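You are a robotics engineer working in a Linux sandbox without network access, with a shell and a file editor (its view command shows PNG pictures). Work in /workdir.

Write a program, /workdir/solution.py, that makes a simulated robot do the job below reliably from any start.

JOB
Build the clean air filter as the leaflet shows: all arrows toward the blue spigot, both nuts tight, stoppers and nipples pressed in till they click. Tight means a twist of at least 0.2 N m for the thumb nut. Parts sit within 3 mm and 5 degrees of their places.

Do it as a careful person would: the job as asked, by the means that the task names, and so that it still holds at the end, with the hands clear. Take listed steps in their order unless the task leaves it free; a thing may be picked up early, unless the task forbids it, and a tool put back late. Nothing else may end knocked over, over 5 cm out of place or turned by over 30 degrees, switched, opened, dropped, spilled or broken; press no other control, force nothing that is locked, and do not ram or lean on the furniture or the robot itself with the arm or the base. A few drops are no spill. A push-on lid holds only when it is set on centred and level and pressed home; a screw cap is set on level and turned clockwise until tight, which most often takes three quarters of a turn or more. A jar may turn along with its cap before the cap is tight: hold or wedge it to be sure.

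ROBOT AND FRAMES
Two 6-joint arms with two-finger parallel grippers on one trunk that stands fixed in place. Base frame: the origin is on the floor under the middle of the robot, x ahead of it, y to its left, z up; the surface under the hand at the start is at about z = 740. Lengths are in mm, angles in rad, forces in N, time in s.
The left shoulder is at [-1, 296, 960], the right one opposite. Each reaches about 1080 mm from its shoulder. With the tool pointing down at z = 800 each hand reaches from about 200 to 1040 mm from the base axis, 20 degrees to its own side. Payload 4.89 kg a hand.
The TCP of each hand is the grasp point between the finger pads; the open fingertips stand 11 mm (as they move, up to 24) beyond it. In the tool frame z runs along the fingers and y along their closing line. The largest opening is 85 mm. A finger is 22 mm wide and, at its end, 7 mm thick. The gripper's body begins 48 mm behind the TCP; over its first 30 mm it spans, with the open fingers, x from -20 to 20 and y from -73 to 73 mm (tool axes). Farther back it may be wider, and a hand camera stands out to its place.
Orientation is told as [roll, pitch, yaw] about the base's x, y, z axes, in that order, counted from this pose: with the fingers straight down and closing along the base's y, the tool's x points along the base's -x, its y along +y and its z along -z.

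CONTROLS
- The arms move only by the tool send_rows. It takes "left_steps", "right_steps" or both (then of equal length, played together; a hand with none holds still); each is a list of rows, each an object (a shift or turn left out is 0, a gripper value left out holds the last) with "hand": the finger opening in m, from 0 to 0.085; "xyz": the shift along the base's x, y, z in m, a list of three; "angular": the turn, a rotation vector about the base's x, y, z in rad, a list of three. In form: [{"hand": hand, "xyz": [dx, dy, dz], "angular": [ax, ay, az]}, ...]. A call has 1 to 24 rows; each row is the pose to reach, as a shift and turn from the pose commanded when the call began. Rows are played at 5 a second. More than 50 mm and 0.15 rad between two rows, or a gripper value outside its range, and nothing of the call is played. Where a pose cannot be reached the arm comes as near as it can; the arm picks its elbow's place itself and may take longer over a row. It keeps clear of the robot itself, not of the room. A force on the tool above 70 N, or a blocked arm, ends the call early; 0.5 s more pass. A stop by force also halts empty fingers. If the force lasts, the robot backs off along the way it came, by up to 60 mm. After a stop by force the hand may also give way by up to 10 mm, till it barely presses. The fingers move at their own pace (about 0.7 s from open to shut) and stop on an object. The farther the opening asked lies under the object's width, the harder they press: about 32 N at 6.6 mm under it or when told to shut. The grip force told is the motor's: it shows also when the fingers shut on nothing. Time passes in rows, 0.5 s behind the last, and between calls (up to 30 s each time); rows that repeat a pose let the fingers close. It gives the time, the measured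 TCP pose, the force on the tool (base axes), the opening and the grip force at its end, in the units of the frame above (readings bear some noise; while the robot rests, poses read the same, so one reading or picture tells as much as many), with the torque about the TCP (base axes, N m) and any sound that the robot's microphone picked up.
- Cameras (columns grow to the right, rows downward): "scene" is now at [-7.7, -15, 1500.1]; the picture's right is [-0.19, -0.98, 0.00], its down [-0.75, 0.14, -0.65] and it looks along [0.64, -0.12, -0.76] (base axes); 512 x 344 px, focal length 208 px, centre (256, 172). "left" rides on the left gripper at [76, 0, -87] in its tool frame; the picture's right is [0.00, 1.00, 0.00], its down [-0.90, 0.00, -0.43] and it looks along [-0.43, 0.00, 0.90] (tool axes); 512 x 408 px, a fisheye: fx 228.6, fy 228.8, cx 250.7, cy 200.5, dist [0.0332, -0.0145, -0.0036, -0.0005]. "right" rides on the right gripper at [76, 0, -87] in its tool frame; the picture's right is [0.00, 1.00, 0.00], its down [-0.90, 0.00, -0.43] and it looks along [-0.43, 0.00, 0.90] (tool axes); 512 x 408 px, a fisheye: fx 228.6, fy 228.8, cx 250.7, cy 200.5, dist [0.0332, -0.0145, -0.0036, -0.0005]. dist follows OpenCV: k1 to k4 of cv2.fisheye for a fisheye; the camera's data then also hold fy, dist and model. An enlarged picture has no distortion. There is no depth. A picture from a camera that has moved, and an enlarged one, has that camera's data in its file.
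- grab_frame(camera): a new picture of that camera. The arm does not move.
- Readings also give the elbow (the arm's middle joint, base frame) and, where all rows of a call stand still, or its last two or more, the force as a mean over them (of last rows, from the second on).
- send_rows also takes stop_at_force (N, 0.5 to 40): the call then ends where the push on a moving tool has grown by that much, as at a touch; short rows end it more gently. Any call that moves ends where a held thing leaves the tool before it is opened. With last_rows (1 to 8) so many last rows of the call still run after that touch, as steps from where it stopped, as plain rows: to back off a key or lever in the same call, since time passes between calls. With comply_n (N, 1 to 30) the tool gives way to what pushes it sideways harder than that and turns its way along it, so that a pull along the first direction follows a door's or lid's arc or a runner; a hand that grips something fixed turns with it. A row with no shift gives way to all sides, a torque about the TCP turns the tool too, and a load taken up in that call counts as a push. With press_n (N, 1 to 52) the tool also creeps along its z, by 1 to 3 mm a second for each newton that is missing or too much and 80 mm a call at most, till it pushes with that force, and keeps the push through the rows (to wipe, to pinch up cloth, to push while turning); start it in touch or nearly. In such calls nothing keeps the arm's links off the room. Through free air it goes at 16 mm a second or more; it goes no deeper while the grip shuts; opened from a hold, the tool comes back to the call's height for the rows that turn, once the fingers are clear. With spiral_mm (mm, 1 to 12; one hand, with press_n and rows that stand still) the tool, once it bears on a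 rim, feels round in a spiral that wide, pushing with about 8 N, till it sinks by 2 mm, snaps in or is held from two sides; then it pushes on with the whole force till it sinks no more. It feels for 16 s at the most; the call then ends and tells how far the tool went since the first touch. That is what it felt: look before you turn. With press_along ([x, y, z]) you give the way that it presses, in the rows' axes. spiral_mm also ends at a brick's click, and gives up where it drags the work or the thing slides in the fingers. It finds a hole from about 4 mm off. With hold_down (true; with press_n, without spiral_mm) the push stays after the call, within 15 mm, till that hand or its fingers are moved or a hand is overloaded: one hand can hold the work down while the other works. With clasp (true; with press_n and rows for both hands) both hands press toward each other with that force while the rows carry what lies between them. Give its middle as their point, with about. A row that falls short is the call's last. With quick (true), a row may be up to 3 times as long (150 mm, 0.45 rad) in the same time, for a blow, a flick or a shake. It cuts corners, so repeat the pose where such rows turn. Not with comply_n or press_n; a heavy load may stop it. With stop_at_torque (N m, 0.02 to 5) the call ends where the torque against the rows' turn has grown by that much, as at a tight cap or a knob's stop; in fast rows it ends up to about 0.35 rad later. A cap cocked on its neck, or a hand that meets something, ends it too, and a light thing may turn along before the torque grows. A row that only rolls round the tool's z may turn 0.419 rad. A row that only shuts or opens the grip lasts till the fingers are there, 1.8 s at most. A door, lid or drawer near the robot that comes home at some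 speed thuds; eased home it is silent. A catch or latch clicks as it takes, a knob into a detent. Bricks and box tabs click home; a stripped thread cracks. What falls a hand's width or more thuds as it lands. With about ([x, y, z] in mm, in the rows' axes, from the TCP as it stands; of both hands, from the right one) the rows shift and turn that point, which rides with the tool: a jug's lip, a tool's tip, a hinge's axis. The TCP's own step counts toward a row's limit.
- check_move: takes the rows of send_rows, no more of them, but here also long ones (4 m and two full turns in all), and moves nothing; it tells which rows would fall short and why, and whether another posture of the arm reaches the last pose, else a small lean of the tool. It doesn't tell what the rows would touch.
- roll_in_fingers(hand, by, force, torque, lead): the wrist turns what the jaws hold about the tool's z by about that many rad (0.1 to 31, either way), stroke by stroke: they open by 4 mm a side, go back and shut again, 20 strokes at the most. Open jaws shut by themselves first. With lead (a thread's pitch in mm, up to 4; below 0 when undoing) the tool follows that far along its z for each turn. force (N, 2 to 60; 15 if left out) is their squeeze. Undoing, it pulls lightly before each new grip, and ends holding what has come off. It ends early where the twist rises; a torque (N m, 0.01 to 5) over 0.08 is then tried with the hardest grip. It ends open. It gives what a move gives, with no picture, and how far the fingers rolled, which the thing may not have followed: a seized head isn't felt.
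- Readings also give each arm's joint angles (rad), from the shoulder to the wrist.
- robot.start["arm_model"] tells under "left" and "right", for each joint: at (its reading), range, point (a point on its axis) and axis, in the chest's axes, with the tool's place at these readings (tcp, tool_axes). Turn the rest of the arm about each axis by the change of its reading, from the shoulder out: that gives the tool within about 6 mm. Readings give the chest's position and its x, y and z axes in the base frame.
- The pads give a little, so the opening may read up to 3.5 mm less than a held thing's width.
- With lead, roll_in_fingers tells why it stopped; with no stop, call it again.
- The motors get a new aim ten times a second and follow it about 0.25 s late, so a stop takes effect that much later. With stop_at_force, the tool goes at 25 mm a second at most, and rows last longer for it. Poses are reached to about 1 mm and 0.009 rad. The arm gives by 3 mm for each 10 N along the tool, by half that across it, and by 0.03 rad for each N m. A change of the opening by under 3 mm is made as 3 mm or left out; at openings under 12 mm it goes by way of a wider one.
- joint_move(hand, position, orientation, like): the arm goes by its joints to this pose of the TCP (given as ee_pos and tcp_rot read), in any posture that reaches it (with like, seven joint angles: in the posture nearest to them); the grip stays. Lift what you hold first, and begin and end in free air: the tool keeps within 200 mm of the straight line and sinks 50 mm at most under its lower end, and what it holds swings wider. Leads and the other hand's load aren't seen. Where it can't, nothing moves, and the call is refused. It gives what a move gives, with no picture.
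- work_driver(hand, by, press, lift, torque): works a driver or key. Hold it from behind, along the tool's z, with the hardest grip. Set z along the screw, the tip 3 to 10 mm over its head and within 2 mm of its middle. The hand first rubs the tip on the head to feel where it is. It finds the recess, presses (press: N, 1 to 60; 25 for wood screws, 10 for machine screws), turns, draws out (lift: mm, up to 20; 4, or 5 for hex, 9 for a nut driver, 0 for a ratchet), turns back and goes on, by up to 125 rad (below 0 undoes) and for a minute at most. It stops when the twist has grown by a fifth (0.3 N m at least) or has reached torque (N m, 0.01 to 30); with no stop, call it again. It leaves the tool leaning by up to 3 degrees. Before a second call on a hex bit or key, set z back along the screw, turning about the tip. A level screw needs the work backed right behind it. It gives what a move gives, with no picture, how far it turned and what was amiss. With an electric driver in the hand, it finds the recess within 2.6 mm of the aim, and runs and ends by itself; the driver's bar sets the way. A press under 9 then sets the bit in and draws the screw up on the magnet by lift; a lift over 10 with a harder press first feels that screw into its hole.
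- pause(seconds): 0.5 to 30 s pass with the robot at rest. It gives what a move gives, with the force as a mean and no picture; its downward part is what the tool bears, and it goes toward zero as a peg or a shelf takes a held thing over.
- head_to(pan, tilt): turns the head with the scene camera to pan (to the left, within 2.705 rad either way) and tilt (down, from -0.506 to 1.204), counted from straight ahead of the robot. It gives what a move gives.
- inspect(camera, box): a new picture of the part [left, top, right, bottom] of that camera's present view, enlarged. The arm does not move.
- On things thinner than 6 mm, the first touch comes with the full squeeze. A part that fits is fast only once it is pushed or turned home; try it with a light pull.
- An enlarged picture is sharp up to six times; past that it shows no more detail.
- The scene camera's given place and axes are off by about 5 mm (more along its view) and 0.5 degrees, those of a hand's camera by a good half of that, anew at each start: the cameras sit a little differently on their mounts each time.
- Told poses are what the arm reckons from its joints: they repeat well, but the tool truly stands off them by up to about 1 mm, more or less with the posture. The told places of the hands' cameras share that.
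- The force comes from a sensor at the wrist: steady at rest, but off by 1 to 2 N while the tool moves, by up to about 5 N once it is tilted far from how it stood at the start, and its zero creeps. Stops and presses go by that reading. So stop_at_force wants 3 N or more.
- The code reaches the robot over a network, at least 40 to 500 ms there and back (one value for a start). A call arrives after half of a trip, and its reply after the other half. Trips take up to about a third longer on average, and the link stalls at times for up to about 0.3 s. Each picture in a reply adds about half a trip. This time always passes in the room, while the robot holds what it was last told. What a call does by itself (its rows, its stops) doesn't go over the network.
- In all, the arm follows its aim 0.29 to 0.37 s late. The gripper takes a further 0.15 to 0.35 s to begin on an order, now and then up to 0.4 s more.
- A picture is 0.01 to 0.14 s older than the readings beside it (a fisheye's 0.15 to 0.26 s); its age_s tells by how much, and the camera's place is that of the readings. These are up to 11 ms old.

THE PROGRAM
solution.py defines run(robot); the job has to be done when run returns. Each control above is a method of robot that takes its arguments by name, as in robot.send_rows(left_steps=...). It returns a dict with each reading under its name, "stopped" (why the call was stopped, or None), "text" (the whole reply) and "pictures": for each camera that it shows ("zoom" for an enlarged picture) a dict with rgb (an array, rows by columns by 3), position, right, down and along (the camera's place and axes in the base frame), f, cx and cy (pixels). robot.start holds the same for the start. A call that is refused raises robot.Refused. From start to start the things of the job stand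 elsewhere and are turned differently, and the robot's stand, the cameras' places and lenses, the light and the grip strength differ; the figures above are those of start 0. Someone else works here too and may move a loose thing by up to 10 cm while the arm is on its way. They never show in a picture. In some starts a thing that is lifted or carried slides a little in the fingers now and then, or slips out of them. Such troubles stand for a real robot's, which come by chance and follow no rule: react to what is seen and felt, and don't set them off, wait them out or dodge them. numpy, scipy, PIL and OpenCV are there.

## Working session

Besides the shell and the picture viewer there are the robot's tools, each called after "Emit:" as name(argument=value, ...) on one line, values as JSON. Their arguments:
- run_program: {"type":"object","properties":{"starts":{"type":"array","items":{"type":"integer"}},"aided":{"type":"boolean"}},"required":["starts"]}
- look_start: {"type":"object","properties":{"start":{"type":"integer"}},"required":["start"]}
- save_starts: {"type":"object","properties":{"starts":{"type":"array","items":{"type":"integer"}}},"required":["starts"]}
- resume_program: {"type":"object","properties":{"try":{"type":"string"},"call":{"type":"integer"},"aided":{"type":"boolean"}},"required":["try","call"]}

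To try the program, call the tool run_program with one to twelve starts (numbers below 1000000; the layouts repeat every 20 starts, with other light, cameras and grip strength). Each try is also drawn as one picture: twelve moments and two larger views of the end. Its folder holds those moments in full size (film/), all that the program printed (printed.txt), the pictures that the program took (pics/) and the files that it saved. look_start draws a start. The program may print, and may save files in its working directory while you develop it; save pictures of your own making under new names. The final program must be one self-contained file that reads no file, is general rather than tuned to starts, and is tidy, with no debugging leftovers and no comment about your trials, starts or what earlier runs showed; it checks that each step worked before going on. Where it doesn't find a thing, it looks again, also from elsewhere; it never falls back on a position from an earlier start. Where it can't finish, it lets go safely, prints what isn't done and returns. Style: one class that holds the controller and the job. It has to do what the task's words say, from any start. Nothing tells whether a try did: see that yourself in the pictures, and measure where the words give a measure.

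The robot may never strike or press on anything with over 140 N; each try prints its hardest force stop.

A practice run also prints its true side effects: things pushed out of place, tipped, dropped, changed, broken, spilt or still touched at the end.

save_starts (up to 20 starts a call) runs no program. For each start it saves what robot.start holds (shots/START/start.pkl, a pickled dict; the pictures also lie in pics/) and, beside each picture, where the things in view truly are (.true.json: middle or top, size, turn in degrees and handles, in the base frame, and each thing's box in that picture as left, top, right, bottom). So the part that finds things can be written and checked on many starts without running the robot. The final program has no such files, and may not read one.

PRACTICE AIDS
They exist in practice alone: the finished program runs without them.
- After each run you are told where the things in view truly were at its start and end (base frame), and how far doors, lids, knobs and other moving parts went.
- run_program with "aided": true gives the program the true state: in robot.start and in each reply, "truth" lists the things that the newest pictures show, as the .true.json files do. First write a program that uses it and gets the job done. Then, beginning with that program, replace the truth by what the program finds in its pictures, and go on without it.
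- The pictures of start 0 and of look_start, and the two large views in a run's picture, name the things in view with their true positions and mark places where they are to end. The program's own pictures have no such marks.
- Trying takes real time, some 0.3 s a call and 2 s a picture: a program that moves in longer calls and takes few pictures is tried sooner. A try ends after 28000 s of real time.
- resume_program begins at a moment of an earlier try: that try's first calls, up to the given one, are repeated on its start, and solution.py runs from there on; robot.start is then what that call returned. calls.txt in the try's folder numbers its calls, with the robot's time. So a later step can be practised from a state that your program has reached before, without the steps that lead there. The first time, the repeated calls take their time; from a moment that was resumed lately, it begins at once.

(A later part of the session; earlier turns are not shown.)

```bash
cd /workdir && cat src/60_job.py
```

```text
    def relocate(self, kind, point, z):
        """Looks around a point for the housing or the cover, lying level at z. Returns its pose, or None."""
        hand = self.go_view(np.array([*point[:2], TABLE_Z]), 330)
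        if hand is None:
            return None
        pics = [self.snap(hand)]
        pose, score = locate(pics, EDGES[kind], point, 330, z, 1.5, np.arange(0, 360, 1.5))
        self.note("relocate", kind, score, pose, pose)
        return red_to_blue(pics, kind, pose) if score > 0.45 else None

    def search_points(self, near):
        """Places on the table to look at, the nearest first, and then again from between them."""
        table = self.fixtures["table"].pose
        for xs, ys in (((-230, 0), (-360, -120, 120, 360)), ((200,), (-360, 360)), ((-280, -115, 90), range(-420, 421, 210))):
            points = list(apply(table, [(x, y, 0) for x, y in product(xs, ys)]))
            while points:
                near = points.pop(np.argmin([np.linalg.norm(point - near) for point in points]))
                yield near

    def on_table(self, point):
        return (np.abs(apply(inv(self.fixtures["table"].pose), point)[:2]) < (352, 502)).all()

    def observe(self, point):
        """Looks down on a part of the table: notes the small parts that rest there as usual, and those that have gone."""
        if hand := self.go_view(point, 380):
            pic = self.snap(hand, point, 180)
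            for part in self.loose:
                if part.kind != "cover" and has_gone(pic, part, self.obstacles(part)):
                    self.forget(part)
            large = [thing for thing in self.things() if thing.kind in LARGE]
            seen = [part for part in find_parts(pic, point, 220, boxes_of(large)) if self.on_table(middle_of(part))]
            self.loose = distinct(self.loose + [part for part in seen if not overlaps(part, self.refuted)])

    def examine(self, part):
        """The part as close views from all sides show it, or None if they do not bear it out."""
        pics = self.views_around(middle_of(part), 190, 58)
        found = identify(pics, part, self.things(part)) if pics else None
        self.note("examine", part.kind, found.score if found else 0, found.pose if found else part.pose, part.pose)
        return found if found and found.score > 0.67 else None

    def look_for_fallen(self, point):
        """Looks around a point from several sides for the missing parts, in any attitude."""
        pics = self.views_around(point + 30 * Z, 300, 130)
        for step in self.missing() if len(pics) > 1 else ():
            if step.kind == "cover":
                self.loose += filter(None, [find_leaning_cover(pics, point)])
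                continue
            for guess in find_fallen(pics, step, point, self.things()):
                self.note("fallen", guess.kind, guess.score, guess.pose, np.eye(4))
                if self.missing() and self.on_table(middle_of(guess)) and not overlaps(guess, self.loose + self.fitted):
                    self.loose += filter(None, [self.examine(guess)])

    def look_for_cover(self, near):
        """Looks all over the table for the cover, if it is missing."""
        front = apply(self.fixtures["table"].pose, [(-240, y, 0) for y in (0, -200, 200)])
        for point in (*front, *self.search_points(near)):
            if any(step.kind == "cover" for step in self.missing()):
                pose = self.relocate("cover", point, TABLE_Z + 8)
                self.loose += [] if pose is None else [cover_at(pose)]

    def survey(self, step):
        """Looks for the parts that are not accounted for: first where one was lost, and then all over the table."""
        lost_at, self.lost_at = self.lost_at, None
        near = np.array([*(apply(self.fixtures["table"].pose, (-240, 0, 0)) if lost_at is None else lost_at)[:2], TABLE_Z])
        nearby = [] if lost_at is None else [self.observe, self.look_for_fallen][step.kind == "cover":]
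        searches = [(search, near) for search in (*nearby, self.look_for_cover)]
        for search, point in searches + [(self.observe, point) for point in self.search_points(near)]:
            if self.missing():
                search(point)
        for point in sorted(self.search_points(near), key=lambda point: np.linalg.norm(point - near)):
            if not self.parts_for(step):
                self.look_for_fallen(point)

    def confirm(self, hand, part):
        """Takes a close look at a loose part, and corrects its pose and its look."""
        kind, boxes = part.kind, self.obstacles(part)
        pic = self.snap_part(hand, kind, part.pose)
        guesses = [part.pose, part.pose @ OVERTURNED[kind]] if kind in PROFILES else [part.pose]
        pose, score = max((track([pic], EDGES[kind], guess, (9, 9, 0, 0, 0, 12), boxes=boxes) for guess in guesses),
                          key=lambda f: f[1])
        pose = right_way_round([pic], pose, boxes) if kind == "cartridge" else pose
        look, fill = (part.look, 1.0) if kind == "cover" else look_of(pic, kind, pose)
        self.note("confirm", f"{kind} fill {fill:.2f} {look}", score, pose, part.pose)
        if score < 0.45 or (fill < 0.35 and score < 0.7):
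            self.refuted.append(part)
            self.lose(part, "it is no longer where it was")
        part.pose, part.look, part.score = pose, look, max(part.score, score)

    def measure_seat(self, hand, step):
        """Corrects the filter's pose from a picture of the housing, or of the cover on it. Tells whether it is there."""
        mark = self.filter_top()
        pic = self.snap(hand, self.seat_of(step)[:3, 3], 90) if mark.kind == "cover" else self.snap(hand)
        opaque = [part for part in self.fitted if part.kind in PROFILES]
        if self.held and step.kind != "cover":
            opaque.append(Thing(kind=step.kind, pose=self.tool(hand) @ self.held.grip))
        pose, score = track([pic], EDGES[mark.kind], mark.pose, (6, 6, 0, 0, 0, 1), boxes=boxes_of(opaque))
        self.note("seat", mark.kind, score, pose, mark.pose)
        if score > 0.45:
            self.move_filter(pose)
        return score > 0.45

    def measure_grip(self):
        """Corrects the pose of the held part in the hand. Tells whether it is seen there."""
        hand, kind = self.held.hand, self.held.part.kind
        tool = self.tool(hand)
        pose, sight = tool @ self.held.grip, (tool @ turn(Y, -35))[:3, :3]
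        pic = self.snap_part(hand, kind, pose, 45 if kind == "cartridge" else 40)
        limits = (6, 4.5, 1.5, 4, 12, 4) if kind in PLUGS else (10, 1.5, 12, 2, 16, 2)
        found, score = track([pic], EDGES[kind], pose, limits, sight)
        self.note("grip", kind, score, inv(tool) @ found, self.held.grip)
        if score > 0.5:
            self.held.grip = inv(tool) @ found
        return score > 0.5

    def seen_on_seat(self, hand, step, heights=(0,)):
        """The pose of the step's part if the hand's camera shows it at one of these heights over its seat, or None."""
        kind, seat = step.kind, self.seat_of(step) @ shift(z=0.7 * (step.kind in PLUGS))
        pic = self.snap_part(hand, kind, seat)
        boxes = boxes_of([self.fixtures["housing"]]) if kind == "cartridge" else ()
        pose, score = max((fit([pic], EDGES[kind], shift(z=z) @ seat, (1.5, 1.5, 0.3, 0, 0, 0.5), boxes=boxes) for z in heights),
                          key=lambda f: f[1])
        look, fill = (step.look, 1.0) if kind == "cover" else look_of(pic, kind, pose)
        self.note("seated", f"{kind} fill {fill:.2f} unl {unlikeness(look, step):.2f}", score, pose, seat)
        centred, alike = np.linalg.norm((pose - seat)[:2, 3]) < 3.5, unlikeness(look, step) < 0.5
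        return pose if score > 0.54 and centred and alike and (fill > 0.2 or kind == "nipple") else None

    def check_seated(self, hand, step):
        if self.seen_on_seat(hand, step) is None:
            self.lost_at = self.seat_of(step)[:3, 3]
            raise RuntimeError("it is not seen in its place")

    # ------------------------------------------------------------ handling

    def plan(self, part, step):
        plan = plan_for(part.kind, part.pose, self.seat_of(step), self.scene_for(part))
        if plan is None:
            self.lose(part, "no way to take it was found")
        return plan

    def approach(self, part, step):
        """Brings a hand over a loose part, as it really lies. Returns the plan for taking it."""
        for _ in range(4):
            plan, planned = self.plan(part, step), part.pose
            self.travel(plan.hand, hover_over(part.pose @ plan.grasp.pose, plan.grasp.opening), max(plan.grasp.opening, 50))
            self.confirm(plan.hand, part)
            if all(part is not other for other in self.parts_for(step)):
                raise RuntimeError("another part was taken for it")
            if distance(planned, part.pose) < 4 and degrees_between(planned, part.pose) < 12:
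                return plan
        return self.lose(part, "it does not lie still")

    def take(self, part, hand, grasp):
        """Closes the hand that hovers over a part on it."""
        goal = part.pose @ grasp.pose
        self.align_over(hand, goal, grasp.opening)
        if self.lower(hand, goal, 6, beyond=0) > 2.5:
            self.lose(part, "the fingers met something on their way down")
        width = self.grip(hand, 0)
        self.note("grasp", part.kind, width, self.tool(hand), goal)
        if abs(width - grasp.width) > 5:
            self.grip(hand, grasp.opening)
            self.lose(part, "the fingers did not close on it")
        self.forget(part)
        self.held = Thing(hand=hand, part=part, grip=inv(self.tool(hand)) @ part.pose, width=width)

    def lift(self):
        """Lifts the part just grasped, unless something holds it back."""
        hand, part = self.held.hand, self.held.part
        top = shift(z=30) @ self.tool(hand)
        if all(self.glide(hand, top, 10, stop_at_force=12 if part.kind == "cover" else 6) for _ in range(3)):
            self.let_go(14)
            self.lose(part, "it is stuck")
        self.check_hold()

    def still_holds(self):
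        """Whether the fingers still have their part; if not, notes where it was lost."""
        if self.held and self.opening(self.held.hand) < self.held.width - 6:
            self.held, self.lost_at = None, self.tool(self.held.hand)[:3, 3]
        return self.held is not None

    def check_hold(self):
        if not self.still_holds():
            raise RuntimeError("it slipped out of the fingers")

    def let_go(self, gap):
        hand, self.held = self.held.hand, None
        self.grip(hand, self.opening(hand) + gap)

    def set_down(self, target):
        """Puts the held part on the table."""
        held, hand = self.held, self.held.hand
        self.travel(hand, shift(z=35) @ target @ inv(held.grip))
        self.check_hold()
        self.measure_grip()
        goal = target @ inv(held.grip)
        self.align_over(hand, goal)
        self.lower(hand, goal, 4, beyond=4)
        self.let_go(14)
        self.rise(hand, 60)
        held.part.pose = target
        self.loose.append(held.part)

    def put_aside(self):
        """Puts the held part on a free place, so that it can be taken anew."""
        held, kind, tool = self.held, self.held.part.kind, self.tool(self.held.hand)
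        pick = Thing(hand=held.hand, grasp=Thing(pose=inv(held.grip), width=held.width), tool=tool, cost=0, tightness=0)
        rests = [RESTS[kind], *HALFWAY_RESTS[kind], *HEADSTANDS[kind]] if kind in RESTS else []
        plan = best_relay(kind, [pick], rests, self.scene_for(held.part), lambda laid: True)
        self.set_down(plan.target if plan else held.part.pose)

    def free_hand(self):
        """Gets rid of what the hand holds: on a free place if there is a way to one, and else on what lies below."""
        hand = self.active
        for _ in range(3):
            self.rise(hand, 30)
            if not self.still_holds():
                return
            with suppress(RuntimeError, self.robot.Refused):
                self.put_aside()
        if self.still_holds():
            self.lower(hand, moved_to(self.tool(hand), [*self.tool(hand)[:2, 3], TABLE_Z]), 4, beyond=0)
            self.let_go(14)
            self.lost_at = self.tool(hand)[:3, 3]
            self.rise(hand, 60)

    def insert(self, step, target):
        """Brings the held part down onto its seat; where it does not go in, it is measured anew and tried a little aside."""
        held, hand, housing = self.held, self.held.hand, self.fixtures["housing"]
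        seat = inv(housing.pose) @ target
        for attempt, (x, y) in enumerate([(0, 0), (0, 0), (1, 0), (-1, 0), (0, 1), (0, -1)]):
            self.travel(hand, lookout(step.kind, housing.pose @ seat, held.grip, held.width))
            self.check_hold()
            if not self.measure_seat(hand, step):
                raise RuntimeError("the housing is not where it was")
            if not self.measure_grip():
                raise RuntimeError("it is not seen between the fingers")
            goal = housing.pose @ shift(x, y, STANDOFF[step.kind]) @ seat @ inv(held.grip)
            if step.kind == "nut" and degrees_between(goal, upright(goal)) < 4:
                goal = upright(goal)
            if release_cost(hand, step.kind, shift(z=3.5) @ goal, held.width - 2, self.obstacles(), True) == np.inf:
                raise RuntimeError("it has slid too far in the fingers")
            self.glide(hand, shift(z=self.tool(hand)[2, 3] - goal[2, 3]) @ goal)
            self.settle(hand, shift(z=ENTRY[step.kind] + 7) @ goal)
            left = self.lower(hand, goal, 7, beyond=4)
            self.note("insert", step.kind, left, self.tool(hand), goal)
            if step.kind in PLUGS and 2 < left < 4.5:
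                left = self.lower(hand, goal, 12, beyond=3)
                self.note("insert", "again", left, self.tool(hand), goal)
            if step.kind in PLUGS and left > 2 and attempt:
                self.play(hand, [self.tool(hand)] * 3, press_n=9, spiral_mm=3, press_along=[0, 0, -1])
                left = self.tool(hand)[2, 3] - goal[2, 3]
                self.note("insert", "spiral", left, self.tool(hand), goal)
            self.check_hold()
            if left < (2 if step.kind in PLUGS else 2.5):
                return
        raise RuntimeError("it would not go in")

    def tighten(self, step):
        """Screws down the nut that the hand holds on its stud; one that binds at once is taken off again."""
        held, hand = self.held, self.held.hand
        home = (self.seat_of(step) @ inv(held.grip))[2, 3]
        self.play(hand, [self.tool(hand)] * 3, press_n=8)
        self.held, self.lost_at = None, self.seat_of(step)[:3, 3]
        for _ in range(6):
            self.call("roll_in_fingers", hand=hand, by=31, lead=1.25, torque=0.33)
            height, tight = self.tool(hand)[2, 3] - home, "rose to the torque" in self.state["text"]
            self.note("roll", "nut", height, self.tool(hand), self.tool(hand))
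            if tight and height < 5:
                return
            if tight:
                self.call("roll_in_fingers", hand=hand, by=-31, lead=-1.25)
                self.held = held if abs(self.opening(hand) - held.width) < 3 else None
                break
            if height < -1:
                self.rise(hand, -height)
        raise RuntimeError("it did not get tight")

    def best_visit(self, pose, opening):
        """The hand and the turn about the upright with which it is best to come down to a tool pose."""
        boxes = self.obstacles()
        return min(product(SIDE, (pose @ turn(Z, a) for a in range(0, 360, 30))),
                   key=lambda visit: visit_cost(*visit, opening, boxes) + 3 * (visit[0] != self.active))

    def regain(self, step, pose):
        """Takes hold of a nut that is on its stud already."""
        hand, goal = self.best_visit(pose @ NUT_GRASP.pose, NUT_GRASP.opening)
        self.travel(hand, shift(z=40) @ goal, NUT_GRASP.opening)
        self.take(Thing(kind="nut", pose=goal @ inv(NUT_GRASP.pose), look=step.look, score=1.0), hand, NUT_GRASP)

    def press_home(self, step):
        """Presses a plug that stands in its hole with the closed fingertips, till it clicks."""
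        hand, goal = self.best_visit(self.seat_of(step) @ shift(z=PROFILES[step.kind][-1][0] + fingertip(0)) @ TOOL_DOWN, 0)
        self.travel(hand, shift(z=40) @ goal, 0)
        self.check_seated(hand, step)
        for force in (28, 38):
            self.settle(hand, shift(z=8) @ goal)
            stopped = self.play(hand, [shift(z=z) @ goal for z in np.arange(6, -16, -1.5)], stop_at_force=force)
            clicked, height = "snap" in self.state["text"], self.tool(hand)[2, 3] - goal[2, 3]
            self.note("press", step.kind, clicked, self.tool(hand), goal)
            self.rise(hand, 20)
            if clicked:
                return
        if not stopped or abs(height) > 1:
            raise RuntimeError("it did not click")

    def place(self, step, failures):
        """Fetches the step's part. Tells whether it is on its seat now, or has only been moved to a better place."""
        if self.lost_at is not None or not self.parts_for(step):
            self.survey(step)
        parts = sorted(self.parts_for(step), key=lambda part: distance(part.pose, self.seat_of(step)))
        if not parts:
            trouble, self.refuted = RuntimeError if self.refuted else LookupError, []
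            raise trouble(f"the {step.name} was not found")
        part = parts[failures // 2 % len(parts)]
        if (failures or part.score < 0.6) and part.kind != "cover" and (found := self.examine(part)):
            vars(part).update(vars(found))
        plan = self.approach(part, step)
        self.failed_grasps.append(part.pose @ plan.grasp.pose)
        self.take(part, plan.hand, plan.grasp)
        self.lift()
        self.failed_grasps.pop()
        if plan.seated:
            self.insert(step, plan.target)
        else:
            self.set_down(plan.target)
        return plan.seated

    def fasten(self, step):
        """Tightens, presses or just lets go of the part on its seat, and checks the result."""
        hand = self.active
        if self.held:
            if step.kind == "nut":
                self.tighten(step)
            else:
                self.let_go(7)
            self.rise(hand, 45)
        if step.kind in PLUGS:
            self.press_home(step)
        else:
            self.check_seated(hand, step)

    def recover(self, step, hopeful):
        """After a failed attempt, frees the hand and looks at the filter. Tells whether the part can be fastened."""
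        self.free_hand()
        hand = self.go_view(self.seat_of(step)[:3, 3], 200)
        if not (hand and self.measure_seat(hand, step)):
            top = self.filter_top()
            if (pose := self.relocate(top.kind, top.pose[:3, 3], top.pose[2, 3])) is not None:
                self.move_filter(pose)
        elif hopeful and any(missed.name == step.name for missed in self.missing()):
            pose = self.seen_on_seat(hand, step, (0, 3, 6, 9) if step.kind == "nut" else (0,))
            if pose is not None and step.kind == "nut":
                self.regain(step, pose)
            return pose is not None
        return False

    def do_step(self, step):
        """Works on a step till it is done, looking anew after each attempt that went wrong."""
        failures, troubled = 0, False
        for _ in range(14):
            try:
                if (troubled and self.recover(step, failures % 5 > 0)) or self.place(step, failures):
                    self.fasten(step)
                    self.fitted.append(Thing(kind=step.kind, pose=self.seat_of(step)))
                    self.lost_at, self.refuted = None, []
                    return
                troubled = False
            except (RuntimeError, self.robot.Refused) as trouble:
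                print(f"{step.name}: {trouble}")
                self.note_trouble(step, trouble)
                failures, troubled = failures + 1, True
        raise RuntimeError(f"gave up on the {step.name}")

    def withdraw(self):
        """Puts down what is still held and takes both hands away."""
        for hand in (self.active, OTHER[self.active]):
            try:
                if self.held:
                    self.free_hand()
                self.move(hand, PARK[hand], 85)
            except (RuntimeError, self.robot.Refused) as trouble:
                print(trouble)
                self.rise(hand, 60)

    def build(self):
        try:
            self.get_bearings()
            for step in STEPS:
                self.do_step(step)
        except (RuntimeError, LookupError, self.robot.Refused) as trouble:
            print(trouble)
        if self.fixtures:
            self.withdraw()
        print("Not done: " + ", ".join(step.name for step in self.wanted()) if self.wanted() else "The filter is built.")
```

```bash
cd /workdir && cat src/45_grasps.py && cat src/50_control.py
```

```text
# ---------------------------------------------------------------- grasps

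TILTS = (0, 15, -15, 30, -30, 40, -40, 50, -50)
NUT_GRASP = Thing(pose=shift(z=28.5) @ TOOL_DOWN, width=26, opening=40)


def holds_of(kind, pose, cramped):
    """Lines to close the jaws along, each with the width, a cost, a point to aim at and how far to go beyond it.

    In cramped places a part is also taken askew or off centre, which is good only for moving it out.
    """
    axes, middle = pose[:3, :3].T, apply(pose, MIDDLES[kind])
    holds = []
    if kind == "cover":
        holds.append((axes[0], 36, 0, apply(pose, 22 * Z), 18))
    elif kind == "cartridge":
        for across, half, cost in zip(axes, CARTRIDGE_HALF, (0, 3, 3)):
            up = unit(Z - across[2] * across)
            rise = (CARTRIDGE_HALF / np.abs(axes @ up + 1e-9)).min()
            holds.append((across, 2 * half, cost, middle + up * max(rise - 10, 0), 9))
    else:
        (bottom, _), *_, (top, _) = PROFILES[kind]
        width, depth = (26, 5.5) if kind == "nut" else (16, 7)
        rims = [(pose @ turn(Z, a))[:3, 1] for a in range(0, 180, 20)]
        holds += [(across, width, 0, middle, depth) for across in rims]
        holds.append((axes[2], top - bottom, 5, apply(pose, (top + bottom) / 2 * Z), depth))
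    holds = [hold for hold in holds if abs(hold[0][2]) < 0.6]
    if not cramped or (kind in PROFILES and abs(axes[2, 2]) > 0.8):
        return holds
    offsets, skews = ((-16, 0, 16), (0,)) if kind == "cartridge" else ((-5, 0, 5), range(-39, 40, 13))
    return [(turn(Z, skew)[:3, :3] @ across, width + abs(skew) / 8, cost + abs(skew) / 8 + bool(offset),
             aim + offset * unit(np.cross(Z, across)), depth)
            for (across, width, cost, aim, depth), offset, skew in product(holds, offsets, skews)
            if width == 16 or abs(skew) < 15]


def grasps_of(kind, pose, cramped=False):
    """Ways to grasp a part that rests at the pose: the tool's pose in the part's frame, and what each costs."""
    if kind == "cover":
        pose = np.eye(4)
    floor = apply(pose, part_points(kind))[:, 2].min() + (10 if kind == "cover" else 1)
    grasps = []
    for (across, width, cost, aim, depth), tilt in product(holds_of(kind, pose, cramped), TILTS):
        up = unit(Z - across[2] * across)
        ahead, aside = turn(across, tilt)[:3, :3] @ -up, turn(across, tilt - np.sign(tilt) * 90)[:3, :3] @ up
        sin, cos = abs(np.sin(np.radians(tilt))), np.cos(np.radians(tilt))
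        height = (aim[2] - floor - abs(across[2]) * (width / 2 + 12)) / up[2]
        deepest = min(depth, (height - 2 * sin) / cos)
        for deep in [deepest] + [deep for deep in (0.3, -2.2) if abs(tilt) >= 30 and deep < deepest]:
            tip = aim + deep * ahead + aside * max(0.0, 11 - (height - deep * cos) / max(sin, 1e-3)) * bool(tilt)
            shallow = np.interp(deep, [-2.2, 0.3, 5], [3, 1, 0])
            for flip, (gap, tight) in product((1, -1), ((14, 0), (7, 2))) if deep > -2.5 else ():
                tool = shift(*(tip - fingertip(width) * ahead))
                tool[:3, :3] = np.stack([np.cross(flip * across, ahead), flip * across, ahead], 1)
                grasps.append(Thing(pose=inv(pose) @ tool, width=width, opening=width + gap,
                                    cost=cost + abs(tilt) / 15 + shallow + tight))
    return grasps


def spins(kind, pose):
    """The poses that are as good as this one for an upright part."""
    return [pose @ turn(Z, a) for a in range(0, 360, 20)] if kind in PROFILES else [pose]


def hover_over(pose, opening):
    """The tool pose above a grasp from which the camera checks it."""
    return raised(shift(z=30) @ pose, TABLE_Z + 78, opening)


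def lookout(kind, seat, grip, opening):
    """The tool pose above a seat from which the camera sees it past the held part, and not too flatly."""
    tool, level = seat @ inv(grip), CRUISE_Z - 20 * (kind == "cartridge")
    tool = raised(shift(*-25 * tool[:2, 2]) @ tool, level, opening, apply(grip, part_points(kind)))
    return shift(z=max(0.0, seat[2, 3] + 100 - (tool @ CAMERA)[2, 3])) @ tool


def lean_cost(tool):
    lean = np.degrees(np.arccos(np.clip(-tool[2, 2], -1, 1)))
    return lean / 30 + (lean / 42) ** 4 if lean < 65 else np.inf


def visit_cost(hand, pose, opening, boxes, spare=0.035):
    """How tight it is for the hand to come straight down to the pose; infinite if the arm has not that much to spare."""
    if clearances(hand, pose[None], opening, boxes)[0] < 0.5:
        return np.inf
    top = raised(shift(z=70) @ pose, CRUISE_Z, opening)
    column = np.array([*(shift(z=z) @ pose for z in (6, 18, 35, 60)), top])
    gap = clearances(hand, column, opening, boxes).min()
    leeway, rolls, _ = posture(hand, column)
    return np.inf if gap < 1.5 or leeway.min() < spare else max(0.0, 7 - gap) + 0.3 * abs(rolls[0])


def release_cost(hand, kind, tool, width, boxes, seated):
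    """Like visit_cost, for letting go of a part; a nut on its stud also needs the upright hand to turn."""
    if not seated:
        return visit_cost(hand, shift(z=0.7) @ tool, min(width + 14, 85), boxes, spare=0.15)
    if kind == "nut":
        if tool[2, 2] > -0.9997:
            return np.inf
        gaps = clearances(hand, np.array([tool @ turn(Z, a) for a in range(0, 360, 40)]), width + 12, boxes)
        if gaps[gaps > -99].min(initial=99) < 0.5:
            return np.inf
    poor_view = kind in PLUGS and tool[2, 0] < -0.3
    return visit_cost(hand, tool, width + 7, boxes) + 2 * poor_view


def possible_picks(kind, pose, scene, cramped=False):
    """The hands and grasps that might take a part from the pose; how tight they are is worked out when needed."""
    return [Thing(hand=hand, grasp=grasp, tool=pose @ grasp.pose, tightness=None,
                  cost=grasp.cost + lean_cost(pose @ grasp.pose) + 1.5 * (hand != scene.active))
            for grasp, hand in product(grasps_of(kind, pose, cramped), SIDE)]


def pick_cost(pick, scene):
    """Like visit_cost, for a grasp: the fingers also need room as they close, and one that has failed is shunned."""
    if clearances(pick.hand, pick.tool[None], pick.grasp.width, scene.boxes)[0] < -1:
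        return np.inf
    repeats = sum(distance(pick.tool, tool) < 8 and abs(pick.tool[:3, 1] @ tool[:3, 1]) > 0.97 for tool in scene.failed)
    return visit_cost(pick.hand, pick.tool, pick.grasp.opening, scene.boxes) + 5 * repeats


def best_transfer(kind, picks, targets, scene, seated):
    """The best of the picks for bringing a part to one of the target poses, or None."""
    best = Thing(cost=np.inf)
    bounds = [pick.cost + lean_cost(targets[0] @ pick.grasp.pose) for pick in picks]
    for i, target in product(np.argsort(bounds), targets):
        pick, hand, grasp = picks[i], picks[i].hand, picks[i].grasp
        if bounds[i] >= best.cost - 0.5:
            break
        if pick.tightness is None:
            pick.tightness = pick_cost(pick, scene)
        if bounds[i] + pick.tightness < best.cost - 0.5:
            tool, grip = shift(z=4 * (seated and kind in PLUGS)) @ target @ grasp.pose, inv(grasp.pose)
            cost = bounds[i] + pick.tightness + release_cost(hand, kind, tool, grasp.width, scene.boxes, seated)
            if cost < best.cost:
                end = lookout(kind, target, grip, grasp.width) if seated else tool
                if crossing(hand, pick.tool, end, grasp.width, scene.room, apply(grip, part_points(kind))) is not None:
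                    best = Thing(hand=hand, grasp=grasp, target=target, seated=seated, cost=cost)
    return best if best.cost < np.inf else None


def free_spots(table, boxes, near):
    """Places on the table with much room around them and up to its edge, the best first."""
    grid = np.array([(x, y, 0) for x, y in product(range(-290, 60, 20), range(-360, 380, 20))])
    spots, standing = apply(table, grid), [box for box in boxes if inv(box[0])[2, 3] > TABLE_Z]
    gap = np.minimum(box_distances(spots + 10 * Z, standing).min(0), grid[:, 0] + 335)
    merit = np.minimum(gap, 110) - 0.03 * np.linalg.norm(spots - near, axis=1)
    merit -= 0.05 * np.linalg.norm(spots[:, :2] - (540, -50), axis=1)
    chosen = []
    for i in np.argsort(-merit):
        if gap[i] > 42 and all(np.linalg.norm(spots[i] - spot) > 70 for spot in chosen):
            chosen.append(spots[i])
    return chosen[:6]


def best_relay(kind, picks, rests, scene, suits):
    """A transfer to a free place on the table, into one of the rests and a pose that suits; None if there is none."""
    for spot, rest in product(scene.spots, rests):
        targets = [shift(*spot) @ turn(Z, yaw) @ rest for yaw in range(0, 360, 45)]
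        while targets and (plan := best_transfer(kind, picks, targets, scene, False)):
            if suits(plan.target):
                return plan
            targets = [target for target in targets if target is not plan.target]
    return None


def plan_for(kind, pose, seat, scene):
    """The next transfer that takes a part toward its seat: straight there, or first to a rest on the table."""
    def to_seat(start):
        return best_transfer(kind, possible_picks(kind, start, scene), spins(kind, seat), scene, True)

    def easy_to_seat(start):
        onward = to_seat(start)
        return onward and onward.cost < 12

    def relay(start, rests, suits, cramped=False):
        return best_relay(kind, possible_picks(kind, start, scene, cramped), rests, scene, suits)

    def to_rest(start):
        return relay(start, [RESTS[kind]], lambda laid: True)

    def to_halfway(start):
        return to_rest(start) or relay(start, HALFWAY_RESTS[kind], to_rest)

    direct = to_seat(pose) if kind != "cartridge" or pose[2, 2] > 0.9 else None
    if kind == "cover" or (direct and direct.cost < 14):
        return direct
    for cramped in (False, True):
        plan = (relay(pose, [RESTS[kind]], easy_to_seat, cramped) or direct or relay(pose, [RESTS[kind]], to_seat, cramped)
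                or relay(pose, HALFWAY_RESTS[kind], to_rest, cramped) or relay(pose, HEADSTANDS[kind], to_halfway, cramped))
        if plan:
            return plan
    return None


class FilterBuilder:
    """Drives the robot and builds the filter. A step that goes wrong raises RuntimeError."""

    def __init__(self, robot):
        self.robot = robot
        self.state = robot.start
        self.mount = {hand: np.eye(4) for hand in SIDE}
        self.ground = {hand: np.zeros(3) for hand in SIDE}
        self.active = "left"
        self.fixtures = {}
        self.loose = []
        self.fitted = []
        self.held = None
        self.lost_at = None
        self.refuted = []
        self.failed_grasps = []

    # ------------------------------------------------------------ what is where

    def things(self, without=None):
        return [thing for thing in (*self.fixtures.values(), *self.loose, *self.fitted) if thing is not without]

    def obstacles(self, without=None):
        return boxes_of(self.things(without))

    def room(self):
        """What a travelling arm keeps clear of: the walls, the leaflet and a layer over everything on the table."""
        table, leaflet = self.fixtures["table"], self.fixtures["leaflet"]
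        return boxes_of([table, leaflet]) + placed_boxes(table.pose, [(-350, 350, -500, 500, 0, CRUISE_Z - TABLE_Z - 14)])

    def scene_for(self, part):
        """What the planning of a transfer needs to know."""
        boxes = self.obstacles(part)
        spots = free_spots(self.fixtures["table"].pose, boxes, part.pose[:3, 3])
        return Thing(boxes=boxes, room=self.room(), spots=spots, active=self.active, failed=self.failed_grasps)

    def seat_of(self, step):
        return self.fixtures["housing"].pose @ step.seat

    def filter_top(self):
        """The cover once it is on, and else the housing."""
        return next((part for part in self.fitted if part.kind == "cover"), self.fixtures["housing"])

    def move_filter(self, pose_of_top):
        change = pose_of_top @ inv(self.filter_top().pose)
        for thing in (self.fixtures["housing"], *self.fitted):
            thing.pose = change @ thing.pose

    def wanted(self):
        return STEPS[len(self.fitted):]

    def named_parts(self):
        """Pairs the steps still to do with the parts that look most like theirs, or with None."""
        steps, parts = self.wanted(), self.loose + [self.held.part] if self.held else self.loose
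        costs = np.array([[unlikeness(part.look, step) - 0.2 * part.score if part.kind == step.kind else 9.0
                           for part in parts] + [0.35] * len(steps) for step in steps])
        return [(steps[i], parts[j] if j < len(parts) else None) for i, j in zip(*linear_sum_assignment(costs))]

    def parts_for(self, step):
        return [part for named, part in self.named_parts() if named.name == step.name and part]

    def missing(self):
        return list({step.name: step for step, part in self.named_parts() if part is None}.values())

    def forget(self, part):
        self.loose = [other for other in self.loose if other is not part]

    def lose(self, part, why):
        """Notes that a part is not where it was thought to be, and ends the attempt."""
        self.forget(part)
        self.lost_at = middle_of(part)
        raise RuntimeError(why)

    # ------------------------------------------------------------ moving

    def call(self, control, **arguments):
        """Uses one of the robot's controls and keeps its readings. Returns why it stopped, or None."""
        self.state = getattr(self.robot, control)(**arguments)
        return self.state["stopped"]

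    def tool(self, hand):
        pose = shift(*self.state[f"{hand}_ee_pos"])
        pose[:3, :3] = Rotation.from_euler("xyz", self.state[f"{hand}_tcp_rot"]).as_matrix()
        return pose @ TOOL_DOWN

    def opening(self, hand):
        return self.state[f"{hand}_width"]

    def load(self, hand):
        """Points on the part that the hand holds, in the tool's frame."""
        return apply(self.held.grip, part_points(self.held.part.kind)) if self.held and self.held.hand == hand else None

    def play(self, hand, poses, opening=None, **options):
        """Sends the poses as rows. Returns why the robot stopped, or None."""
        grip = {} if opening is None else {"hand": opening / 1000}
        base = self.tool(hand)
        for first in range(0, len(poses), 24):
            batch = poses[first:first + 24]
            rows = [{"xyz": ((pose - base)[:3, 3] / 1000).tolist(), "angular": rotvec_between(base, pose).tolist(), **grip}
                    for pose in batch]
            if self.call("send_rows", **{f"{hand}_steps": rows}, **options):
                break
            base = batch[-1]
        return self.state["stopped"]

    def glide(self, hand, goal, step=45.0, **options):
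        return self.play(hand, [*sweep(hand, self.tool(hand), goal, step), goal], **options)

    def settle(self, hand, goal, opening=None):
        """Goes straight to a pose nearby and corrects what the arm leaves over."""
        for _ in range(3):
            if stopped := self.glide(hand, goal, opening=opening):
                raise RuntimeError(stopped)
            if distance(self.tool(hand), goal) < 0.6:
                return

    def align_over(self, hand, goal, opening=None):
        self.settle(hand, shift(z=self.tool(hand)[2, 3] - goal[2, 3]) @ goal, opening)

    def lower(self, hand, goal, force, beyond):
        """Goes straight down to a little beyond the goal, or until a touch. Returns the height left."""
        height = distance(self.tool(hand), goal)
        heights = [*np.linspace(height, 4, int(height / 20) + 2)[1:-1], *np.arange(min(height, 4), -beyond, -2), -beyond]
        stopped = self.play(hand, [shift(z=z) @ goal for z in heights], stop_at_force=force)
        if stopped and "as was asked" not in stopped:
            raise RuntimeError(stopped)
        return self.tool(hand)[2, 3] - goal[2, 3]

    def rise(self, hand, height):
        self.glide(hand, shift(z=height) @ self.tool(hand), 25)

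    def grip(self, hand, opening):
        self.call("send_rows", **{f"{hand}_steps": [{"hand": min(opening, 85) / 1000}]})
        return self.opening(hand)

    def draw_in(self, hand):
        """Lifts the hand above everything and takes it a stretch toward the middle of its reach."""
        top = raised(self.tool(hand), CRUISE_Z, self.opening(hand), self.load(hand))
        self.glide(hand, top)
        self.glide(hand, shift(*90 * unit(HUB[hand] - top[:3, 3])) @ top)

    def move(self, hand, goal, opening=None):
        """Goes straight up, across the table and straight down to the goal."""
        for _ in range(3):
            start, load, widest = self.tool(hand), self.load(hand), max(opening or 0, self.opening(hand))
            across = crossing(hand, start, goal, widest, self.room(), load)
            if across is None:
                self.draw_in(hand)
                continue
            if load is not None and not self.missing():
                across = lowered(hand, across, widest, self.obstacles(), load, (start, goal))
            stops = [start, across[0], *across, across[-1], goal, goal]
            if stopped := self.play(hand, [row for a, b in zip(stops, stops[1:]) for row in sweep(hand, a, b)], opening):
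                raise RuntimeError(stopped)
            if distance(self.tool(hand), goal) < 3 and degrees_between(self.tool(hand), goal) < 2:
                return
        raise RuntimeError(f"the {hand} arm does not get there")

    def travel(self, hand, goal, opening=None):
        """Moves one hand to the goal, with the other one out of its way."""
        if distance(self.tool(OTHER[hand]), PARK[OTHER[hand]]) > 20:
            self.move(OTHER[hand], PARK[OTHER[hand]])
        self.active = hand
        self.move(hand, goal, opening)

    # ------------------------------------------------------------ looking

    def snap(self, hand, point=None, radius=None):
        """A picture from the hand's camera: all that it sees, or enlarged around a point."""
        tool = self.tool(hand)
        if point is None:
            shot = self.robot.grab_frame(camera=hand)["pictures"][hand]
        else:
            lens = picture_of(self.robot.start["pictures"][hand])
            lens.pose = tool @ CAMERA @ self.mount[hand]
            half = np.clip(lens.focal[0] * np.arctan(radius / np.linalg.norm(lens.pose[:3, 3] - point)), 30, 200)
            middle = np.clip(project(lens, point), half, np.array(lens.rgb.shape[1::-1]) - half)
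            box = [round(value) for value in (*(middle - half), *(middle + half))]
            shot = self.robot.inspect(camera=hand, box=box)["pictures"]["zoom"]
        pic = picture_of(shot, self.mount[hand], tool, self.opening(hand))
        pic.ground = self.ground[hand]
        return pic

    def snap_part(self, hand, kind, pose, radius=45):
        return self.snap(hand) if kind == "cover" else self.snap(hand, apply(pose, MIDDLES[kind]), radius)

    def go_view(self, point, range_, hands=tuple(SIDE), yaws=range(-135, 181, 45), leans=(0, 15, 30)):
        """Brings a camera to where it looks at the point from that far. Returns its hand, or None."""
        boxes, options = self.obstacles() + self.room(), []
        leaflet = boxes_of([self.fixtures["leaflet"]])
        for hand in hands:
            views = list(product(yaws, leans))
            poses = np.array([raised(shift(*point) @ turn(Z, yaw) @ turn(Y, -lean) @ shift(76 - 0.09 * range_, 0, range_ - 87)
                                     @ TOOL_DOWN, CRUISE_Z + 5, 85) for yaw, lean in views])
            rolls = posture(hand, np.array([self.tool(hand), *poses]))[1]
            for pose, (_, lean), roll, gap in zip(poses, views, rolls[1:], clearances(hand, poses, 85, boxes)):
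                if gap > 15 and not hidden(np.asarray(point, float), (pose @ CAMERA)[:3, 3], leaflet):
                    cost = abs(lean - leans[0]) + 4 * abs(roll - rolls[0]) + 10 * (hand != self.active)
                    options.append((cost, hand, pose))
        for _, hand, pose in sorted(options, key=lambda option: option[0]):
            if crossing(hand, self.tool(hand), pose, 85, self.room()) is not None:
                self.travel(hand, pose, 85)
                return hand
        return None

    def views_around(self, point, range_, radius):
        """Enlarged pictures of a point: one from above, and then slanting ones from three sides."""
        sides = [(range(-135, 181, 45), (0, 15, 30))] + [((yaw, yaw - 30, yaw + 30), (30, 15)) for yaw in (-120, 0, 120)]
        return [self.snap(hand, point, radius) for yaws, leans in sides
                if (hand := self.go_view(point, range_, yaws=yaws, leans=leans))]

    def find_room(self):
        """Finds the table, the leaflet, the housing and the block from high above. Tells whether it did."""
        pics = [self.snap(hand) for hand in SIDE]
        for ahead, pitch in ((440, 15), (540, 10), (400, 25)):
            for hand, y in (("left", 200), ("right", -290)):
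                self.glide(hand, shift(ahead, y, 1200) @ turn(Y, -pitch) @ TOOL_DOWN, opening=85)
            pics += [self.snap(hand) for hand in SIDE]
            if found := find_fixtures(pics):
                self.fixtures = {kind: Thing(kind=kind, pose=pose) for kind, pose in found.items()}
                return True
        return False

    def calibrate(self, hand):
        """Measures how the hand's camera sits and sees, from views of the housing and the block. Tells whether it could."""
        marks = [self.fixtures["housing"], self.fixtures["block"]]
        point = (marks[0].pose[:3, 3] + marks[1].pose[:3, 3]) / 2 + 50 * SIDE[hand] * Y
        views = [((-135, -90), 15, 250), ((0,), 30, 270), ((0,), 0, 190), ((90,), 15, 230), ((135, 160), 0, 270)]
        pics = [self.snap(hand) for yaws, lean, range_ in views
                if self.go_view(point, range_, [hand], np.multiply(yaws, SIDE[hand]), [lean])]
        error, poses, score = fit_mount(pics, [EDGES[mark.kind] for mark in marks], [mark.pose for mark in marks])
        self.note("calibrate", hand, score, error, np.eye(4))
        if score > 0.55:
            self.mount[hand] = self.mount[hand] @ error
            marks[0].pose, marks[1].pose = poses
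            standing = boxes_of([*marks, self.fixtures["leaflet"]])
            self.ground[hand] = np.nanmedian([table_colour(pic, self.fixtures["table"].pose, standing) for pic in pics], 0)
        return score > 0.55

    def get_bearings(self):
        for _ in range(3):
            if self.find_room() and all(self.calibrate(hand) for hand in SIDE):
                return
            if self.fixtures:
                self.travel("left", PARK["left"])
        raise RuntimeError("the table, the leaflet or the housing was not found")
```

```bash
cd /workdir && cat src/10_geom.py src/20_models.py
```

```text
"""Builds the clean air filter: eight cartridges, the cover, two nuts, three stoppers and two nipples.

Parts are found by fitting their edges to the hand cameras' pictures. Every grasp and every move is
first tried on a model of the arms and the room. Lengths are in mm; poses are 4 x 4 matrices.
"""
from contextlib import suppress
from functools import lru_cache
from itertools import product
from types import SimpleNamespace as Thing

import cv2
import numpy as np
from scipy import fft
from scipy.optimize import linear_sum_assignment
from scipy.spatial.transform import Rotation

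X, Y, Z = np.eye(3)
TABLE_Z = 740.0
CRUISE_Z = 862.0
TOOL_DOWN = np.diag([-1.0, 1.0, -1.0, 1.0])


# ---------------------------------------------------------------- poses

def shift(x=0.0, y=0.0, z=0.0):
    pose = np.eye(4)
    pose[:3, 3] = x, y, z
    return pose


def twist(rotvec):
    pose = np.eye(4)
    pose[:3, :3] = cv2.Rodrigues(np.asarray(rotvec, float))[0]
    return pose


def turn(axis, degrees):
    return twist(axis * np.radians(degrees))


def swing(a, b):
    """The shortest turn, as a rotation vector, that takes the direction a to the direction b."""
    axis = np.cross(a, b)
    return unit(axis) * np.arctan2(np.linalg.norm(axis), a @ b)


def inv(pose):
    return np.linalg.inv(pose)


def apply(pose, points):
    return np.asarray(points, float) @ pose[:3, :3].T + pose[:3, 3]


def unit(v):
    return v / np.maximum(np.linalg.norm(v, axis=-1, keepdims=True), 1e-9)


def rotvec_between(a, b):
    return Rotation.from_matrix(b[:3, :3] @ a[:3, :3].T).as_rotvec()


def degrees_between(a, b):
    return np.degrees(np.linalg.norm(rotvec_between(a, b)))


def distance(a, b):
    return np.linalg.norm(a[:3, 3] - b[:3, 3])


def nudged(pose, step, axes=np.eye(3)):
    """The pose shifted by step[:3] and turned about its origin by step[3:] degrees, along the given axes."""
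    moved = pose.copy()
    moved[:3, :3] = cv2.Rodrigues(axes @ np.radians(step[3:]))[0] @ pose[:3, :3]
    moved[:3, 3] += axes @ step[:3]
    return moved


def swung(pose, a, b):
    """The pose turned about its origin, by the shortest turn from the direction a to the direction b."""
    return nudged(pose, np.r_[0, 0, 0, np.degrees(swing(a, b))])


# ---------------------------------------------------------------- boxes: (x0, x1, y0, y1, z0, z1) in a frame

def placed_boxes(pose, boxes):
    """A list of (inverse pose of the box's middle, half sizes)."""
    spans = np.reshape(boxes, (-1, 3, 2))
    back = inv(pose)
    return [(shift(*-span.mean(1)) @ back, np.abs(span[:, 1] - span[:, 0]) / 2) for span in spans]


def swollen(boxes, margin):
    return [(back, half + margin) for back, half in boxes]


def box_distances(points, boxes):
    """The signed distance from each box (rows) to each point (columns)."""
    back, half = (np.array(column) for column in zip(*boxes))
    out = np.abs(points @ back[:, :3, :3].transpose(0, 2, 1) + back[:, None, :3, 3]) - half[:, None]
    return np.linalg.norm(np.maximum(out, 0), axis=-1) + np.minimum(out.max(-1), 0)


def hidden(points, eye, boxes):
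    """Which points lie behind or inside one of the boxes, as seen from the eye."""
    covered = np.zeros(points.shape[:-1], bool)
    for back, half in boxes:
        start = apply(back, eye)
        ray = apply(back, points) - start + 1e-9
        a, b = (-half - start) / ray, (half - start) / ray
        near, far = np.minimum(a, b).max(-1), np.maximum(a, b).min(-1)
        covered |= (near < far) & (near < 1) & (far > 0)
    return covered


def box_points(box, step):
    """A grid of points on the surface of a box."""
    spans = np.reshape(box, (3, 2))
    lines = [np.linspace(a, b, int(np.ceil(abs(b - a) / step)) + 1) for a, b in spans]
    grid = np.array(list(product(*lines)))
    return grid[((grid == spans[:, 0]) | (grid == spans[:, 1])).any(1)]


# ---------------------------------------------------------------- edge models: rows of (point, tangent)

def polyline(corners, z, step, closed=True):
    corners = np.array([(*c, z)[:3] for c in corners], float)
    rows = []
    for a, b in zip(corners, np.roll(corners, -1, 0) if closed else corners[1:]):
        n = max(1, round(np.linalg.norm(b - a) / step))
        rows += [[*(a + (b - a) * (i + 0.5) / n), *unit(b - a)] for i in range(n)]
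    return np.array(rows)


def rectangle(half_x, half_y, z, step, x=0.0):
    return polyline([(x - half_x, -half_y), (x + half_x, -half_y), (x + half_x, half_y), (x - half_x, half_y)], z, step)


def circle(radius, z, step, x=0.0):
    a = np.linspace(0, 2 * np.pi, max(8, round(2 * np.pi * radius / step)), endpoint=False)
    return np.stack([x + radius * np.cos(a), radius * np.sin(a), 0 * a + z, -np.sin(a), np.cos(a), 0 * a], 1)


def cuboid_edges(half, eye, step):
    """The edges of a box about the origin that border a face turned toward the eye."""
    rows = []
    for axis, s, t in product(range(3), (-1, 1), (-1, 1)):
        i, j = (axis + 1) % 3, (axis + 2) % 3
        if s * eye[i] > half[i] or t * eye[j] > half[j]:
            ends = np.zeros((2, 3))
            ends[:, axis], ends[:, i], ends[:, j] = (1 - half[axis], half[axis] - 1), s * half[i], t * half[j]
            rows.append(polyline(ends, 0, step, closed=False))
    return np.vstack(rows)


def lathe_edges(profile, eye, faces=()):
    """The outline of a solid of revolution about z, and what shows of the circles on its faces.

    The profile and the faces list (z, radius); the profile from the bottom up.
    """
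    zs, rs = np.array(profile, float).T
    rows = [circle(r, z, 1.0) for z, r in profile]
    for (z0, r0), (z1, r1), side in ((a, b, s) for a, b in zip(profile, profile[1:]) for s in (-1, 1)):
        reach = np.hypot(*eye[:2])
        if z1 - z0 > 2 and reach > 2 * r0:
            a = np.arctan2(eye[1], eye[0]) + side * np.arccos(r0 / reach)
            ends = [(r * np.cos(a), r * np.sin(a), z) for z, r in ((z0, r0), (z1, r1))]
            rows.append(polyline(ends, 0, 0.5, closed=False))
    rim_count = sum(map(len, rows))
    rows = np.vstack(rows + [circle(r, z, 0.7) for z, r in faces])
    sight = unit(eye - rows[:, :3])[:, None]

    def pierced(depths, swell):
        probe = rows[:, None, :3] + sight * depths[:, None]
        return (np.hypot(probe[..., 0], probe[..., 1]) < np.interp(probe[..., 2], zs, rs, -9, -9) + swell).any(1)

    ahead, behind = pierced(np.arange(0.7, 40, 0.7), -0.1), pierced(-np.arange(2.0, 40, 0.7), -0.9)
    behind[rim_count:] = False
    return rows[~ahead & ~behind]


SLOTS = [-133.0 + 38 * k for k in range(8)]
STUDS = (-177.0, 177.0)
STOPPER_HOLES = (-114.0, -76.0, 114.0)
NIPPLE_HOLES = {"red": 38.0, "blue": 76.0}
CARTRIDGE_HALF = np.array([8.0, 27.5, 30.0])
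ARROW = [(-6.7, -17.8), (0, -17.8), (0, -23.6), (6.7, -15.2), (0, -6.8), (0, -12.6), (-6.7, -12.6)]
COVER_ARROW = [(-57.6, -2.7), (-43.8, -2.7), (-43.8, -8.7), (-29.5, 0), (-43.8, 8.7), (-43.8, 2.7), (-57.6, 2.7)]
STEM = [(-7.6, 2.8), (-6.3, 3.85), (-0.01, 3.85), (0, 7.85)]
STOPPER = STEM + [(12.8, 7.85), (13.8, 6.85)]
NIPPLE = STOPPER + [(13.81, 4), (19, 2.8), (19.01, 4), (24, 2.8), (24.01, 4), (29.2, 2.8)]
NUT = [(0, 8.1), (4.99, 8.1), (5, 12.45), (5.8, 13.2), (14.3, 13.2), (15, 12.6)]


def cartridge_edges(eye):
    body = cuboid_edges(CARTRIDGE_HALF, eye, 2.0)
    return np.vstack([body, polyline(ARROW, 30, 0.7)]) if unit(eye - 30 * Z)[2] > 0.15 else body


def nut_edges(eye):
    return lathe_edges(NUT, eye, [(15, 4.27)] if eye[2] > 7 else [(0, 4.15), (0, 8), (5, 12.45)])


def stopper_edges(eye):
    return lathe_edges(STOPPER[:-1], eye, STOPPER[-1:]) if unit(eye)[2] > 0.6 else lathe_edges(STOPPER, eye)


def nipple_edges(eye):
    return lathe_edges(NIPPLE, eye, [(29.2, 1.75), NIPPLE[-1], STOPPER[-1]] if unit(eye)[2] > 0.6 else [])


def cover_edges(eye=None):
    rings = [(u, r) for u in STUDS for r in (5.7, 8.0)]
    rings += [(u, r) for u in (*STOPPER_HOLES, *NIPPLE_HOLES.values()) for r in (5.3, 7.5)]
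    rings += [(u, 12.6) for u in NIPPLE_HOLES.values()]
    gasket = [rectangle(190.5, 33, -6.5, 4), rectangle(185.2, 28.5, -7.8, 4)]
    return np.vstack([*(circle(r, 0, 1.5, u) for u, r in rings), polyline(COVER_ARROW, 0, 1.5), *gasket])


def housing_edges(eye=None):
    rows = [rectangle(192, 34, 0, 3), rectangle(162, 28.7, 0, 3)]
    return np.vstack(rows + [polyline([(u, -30), (u, 30)], 0, 2, closed=False) for u in (-192, -162, 162, 192)])


def block_edges(eye=None):
    return np.vstack([rectangle(100, 20, 0, 4)] + [circle(5, 0, 3, u) for u in (-80, -40, 0, 40, 80)])


# Frames: z is up in the finished filter and x is along the arrow. The origin is the middle of a cartridge,
# the underside of a nut or of a plug's head, the middle of the top face of the housing, cover, block and
# table, and the middle of the leaflet's lower edge (x into its face, z up the sheet).
EDGES = {
    "cartridge": cartridge_edges,
    "nut": nut_edges,
    "stopper": stopper_edges,
    "nipple": nipple_edges,
    "cover": cover_edges,
    "housing": housing_edges,
    "block": block_edges,
    "table": lambda eye: rectangle(350, 500, 0, 10),
    "leaflet": lambda eye: polyline([(0, 210, 0), (0, -210, 0), (0, -210, 297), (0, 210, 297)], 0, 5),
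}
BOXES = {
    "cartridge": [(-8, 8, -27.5, 27.5, -30, 30)],
    "nut": [(-13, 13, -13, 13, 0, 15)],
    "stopper": [(-8, 8, -8, 8, 0, 14), (-4, 4, -4, 4, -8, 0)],
    "nipple": [(-8, 8, -8, 8, 0, 14), (-4, 4, -4, 4, -8, 29)],
    "cover": [(-192, 192, -34, 34, -8, 0), (-18, 18, -7, 7, 0, 22)],
    "housing": [(-192, 192, 24.5, 34, -68, 0), (-192, 192, -34, -24.5, -68, 0), (-192, 192, -45, 45, -68, -60),
                (-192, -162, -34, 34, -68, 0), (162, 192, -34, 34, -68, 0), (-181, -173, -4, 4, 0, 18),
                (173, 181, -4, 4, 0, 18), (-214, -192, -13, 13, -43, -17), (192, 214, -13, 13, -43, -17)],
    "block": [(-100, 100, -20, 20, -16, 0)],
    "leaflet": [(0, 150, -212, 212, -60, 300)],
    "table": [(-350, 350, -500, 500, -200, -2),  # its top, the walls to the right and behind, the cabinet
              (-2000, 900, -900, -510, -740, 1500), (355, 900, -900, 1500, -740, 1500), (-310, 400, 510, 1500, -740, 165)],
}


def boxes_of(things):
    return [box for thing in things for box in placed_boxes(thing.pose, BOXES[thing.kind])]


LARGE = ("housing", "cover", "block", "leaflet")
# How far above its seat a part is let go or begins to be turned, and how much higher it first meets the filter.
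STANDOFF = {"cartridge": 0, "cover": 0, "nut": 7.3, "stopper": 3, "nipple": 3}
ENTRY = {"cartridge": 60, "cover": 17, "nut": 2, "stopper": 5, "nipple": 5}
PLUGS = ("stopper", "nipple")
PROFILES = {"nut": NUT, "stopper": STOPPER, "nipple": NIPPLE}
MIDDLES = {"cartridge": (0, 0, 0), "cover": (0, 0, 0), "nut": (0, 0, 10), "stopper": (0, 0, 7), "nipple": (0, 0, 7)}
OVERTURNED = {"nut": shift(z=15) @ turn(X, 180), "stopper": shift(z=14) @ turn(X, 180), "nipple": shift(z=14) @ turn(X, 180)}
# How a part usually rests on the table, the rests by way of which it is turned over, and those upside down.
LYING = shift(z=8) @ turn(Y, 90)
RESTS = {"cartridge": shift(z=30), "nut": shift(), "stopper": LYING, "nipple": LYING}
HALFWAY_RESTS = {"cartridge": [shift(z=27.5) @ turn(X, 90), shift(z=27.5) @ turn(X, -90), LYING, LYING @ turn(Z, 180)],
                 "nut": [shift(z=13) @ turn(Y, 90)], "stopper": [], "nipple": []}
HEADSTANDS = {"cartridge": [shift(z=30) @ turn(X, 180)], "nut": [OVERTURNED["nut"]], "stopper": [OVERTURNED["stopper"]], "nipple": []}
RED_AND_BLUE = {"housing": [(-206, 0, -20), (206, 0, -20)], "cover": [(38, 10, 0), (76, 10, 0)]}
LETTER_HEIGHTS = {"MESH": 6.5, "CARBON": 4.5}

# The leaflet's steps: name, kind, seat in the housing's frame, and how the part looks. A look is the log of red
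# and of blue over green, relative to the table's; how much lighter a cartridge's arrow is than its frame, or a
# small part than what is around it; and, for the two dark grey cartridges, how much the label reads as CARBON.
STEPS = [
    ("mesh guard", "cartridge", (SLOTS[0], 0, -30), (0.1, -0.08, 0.25, -0.3)),
    ("coarse cartridge", "cartridge", (SLOTS[1], 0, -30), (-0.3, 0.4, 0.25)),
    ("medium cartridge", "cartridge", (SLOTS[2], 0, -30), (-0.55, -0.6, 0.25)),
    ("fine cartridge", "cartridge", (SLOTS[3], 0, -30), (0.52, 0.0, -0.25)),
    ("carbon cartridge", "cartridge", (SLOTS[4], 0, -30), (0.1, -0.08, 0.25, 0.3)),
    ("absolute cartridge", "cartridge", (SLOTS[5], 0, -30), (0.12, -0.12, -0.25)),
    ("safety cartridge", "cartridge", (SLOTS[6], 0, -30), (0.45, 0.47, 0.25)),
    ("flow straightener", "cartridge", (SLOTS[7], 0, -30), (0.26, -1.05, -0.25)),
    ("cover", "cover", (0, 0, 9), ()),
    *(("thumb nut", "nut", (u, 0, 9), (0.32, -0.84, 0.06)) for u in STUDS),
    *(("stopper", "stopper", (u, 0, 9), (0.1, -0.07, -0.25)) for u in STOPPER_HOLES),
    ("red nipple", "nipple", (NIPPLE_HOLES["red"], 0, 9), (1.15, -0.15, -0.2)),
    ("blue nipple", "nipple", (NIPPLE_HOLES["blue"], 0, 9), (-0.43, 0.47, -0.1)),
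]
STEPS = [Thing(name=name, kind=kind, seat=shift(*seat), look=np.append(look, [np.nan] * (4 - len(look))))
         for name, kind, seat, look in STEPS]
```

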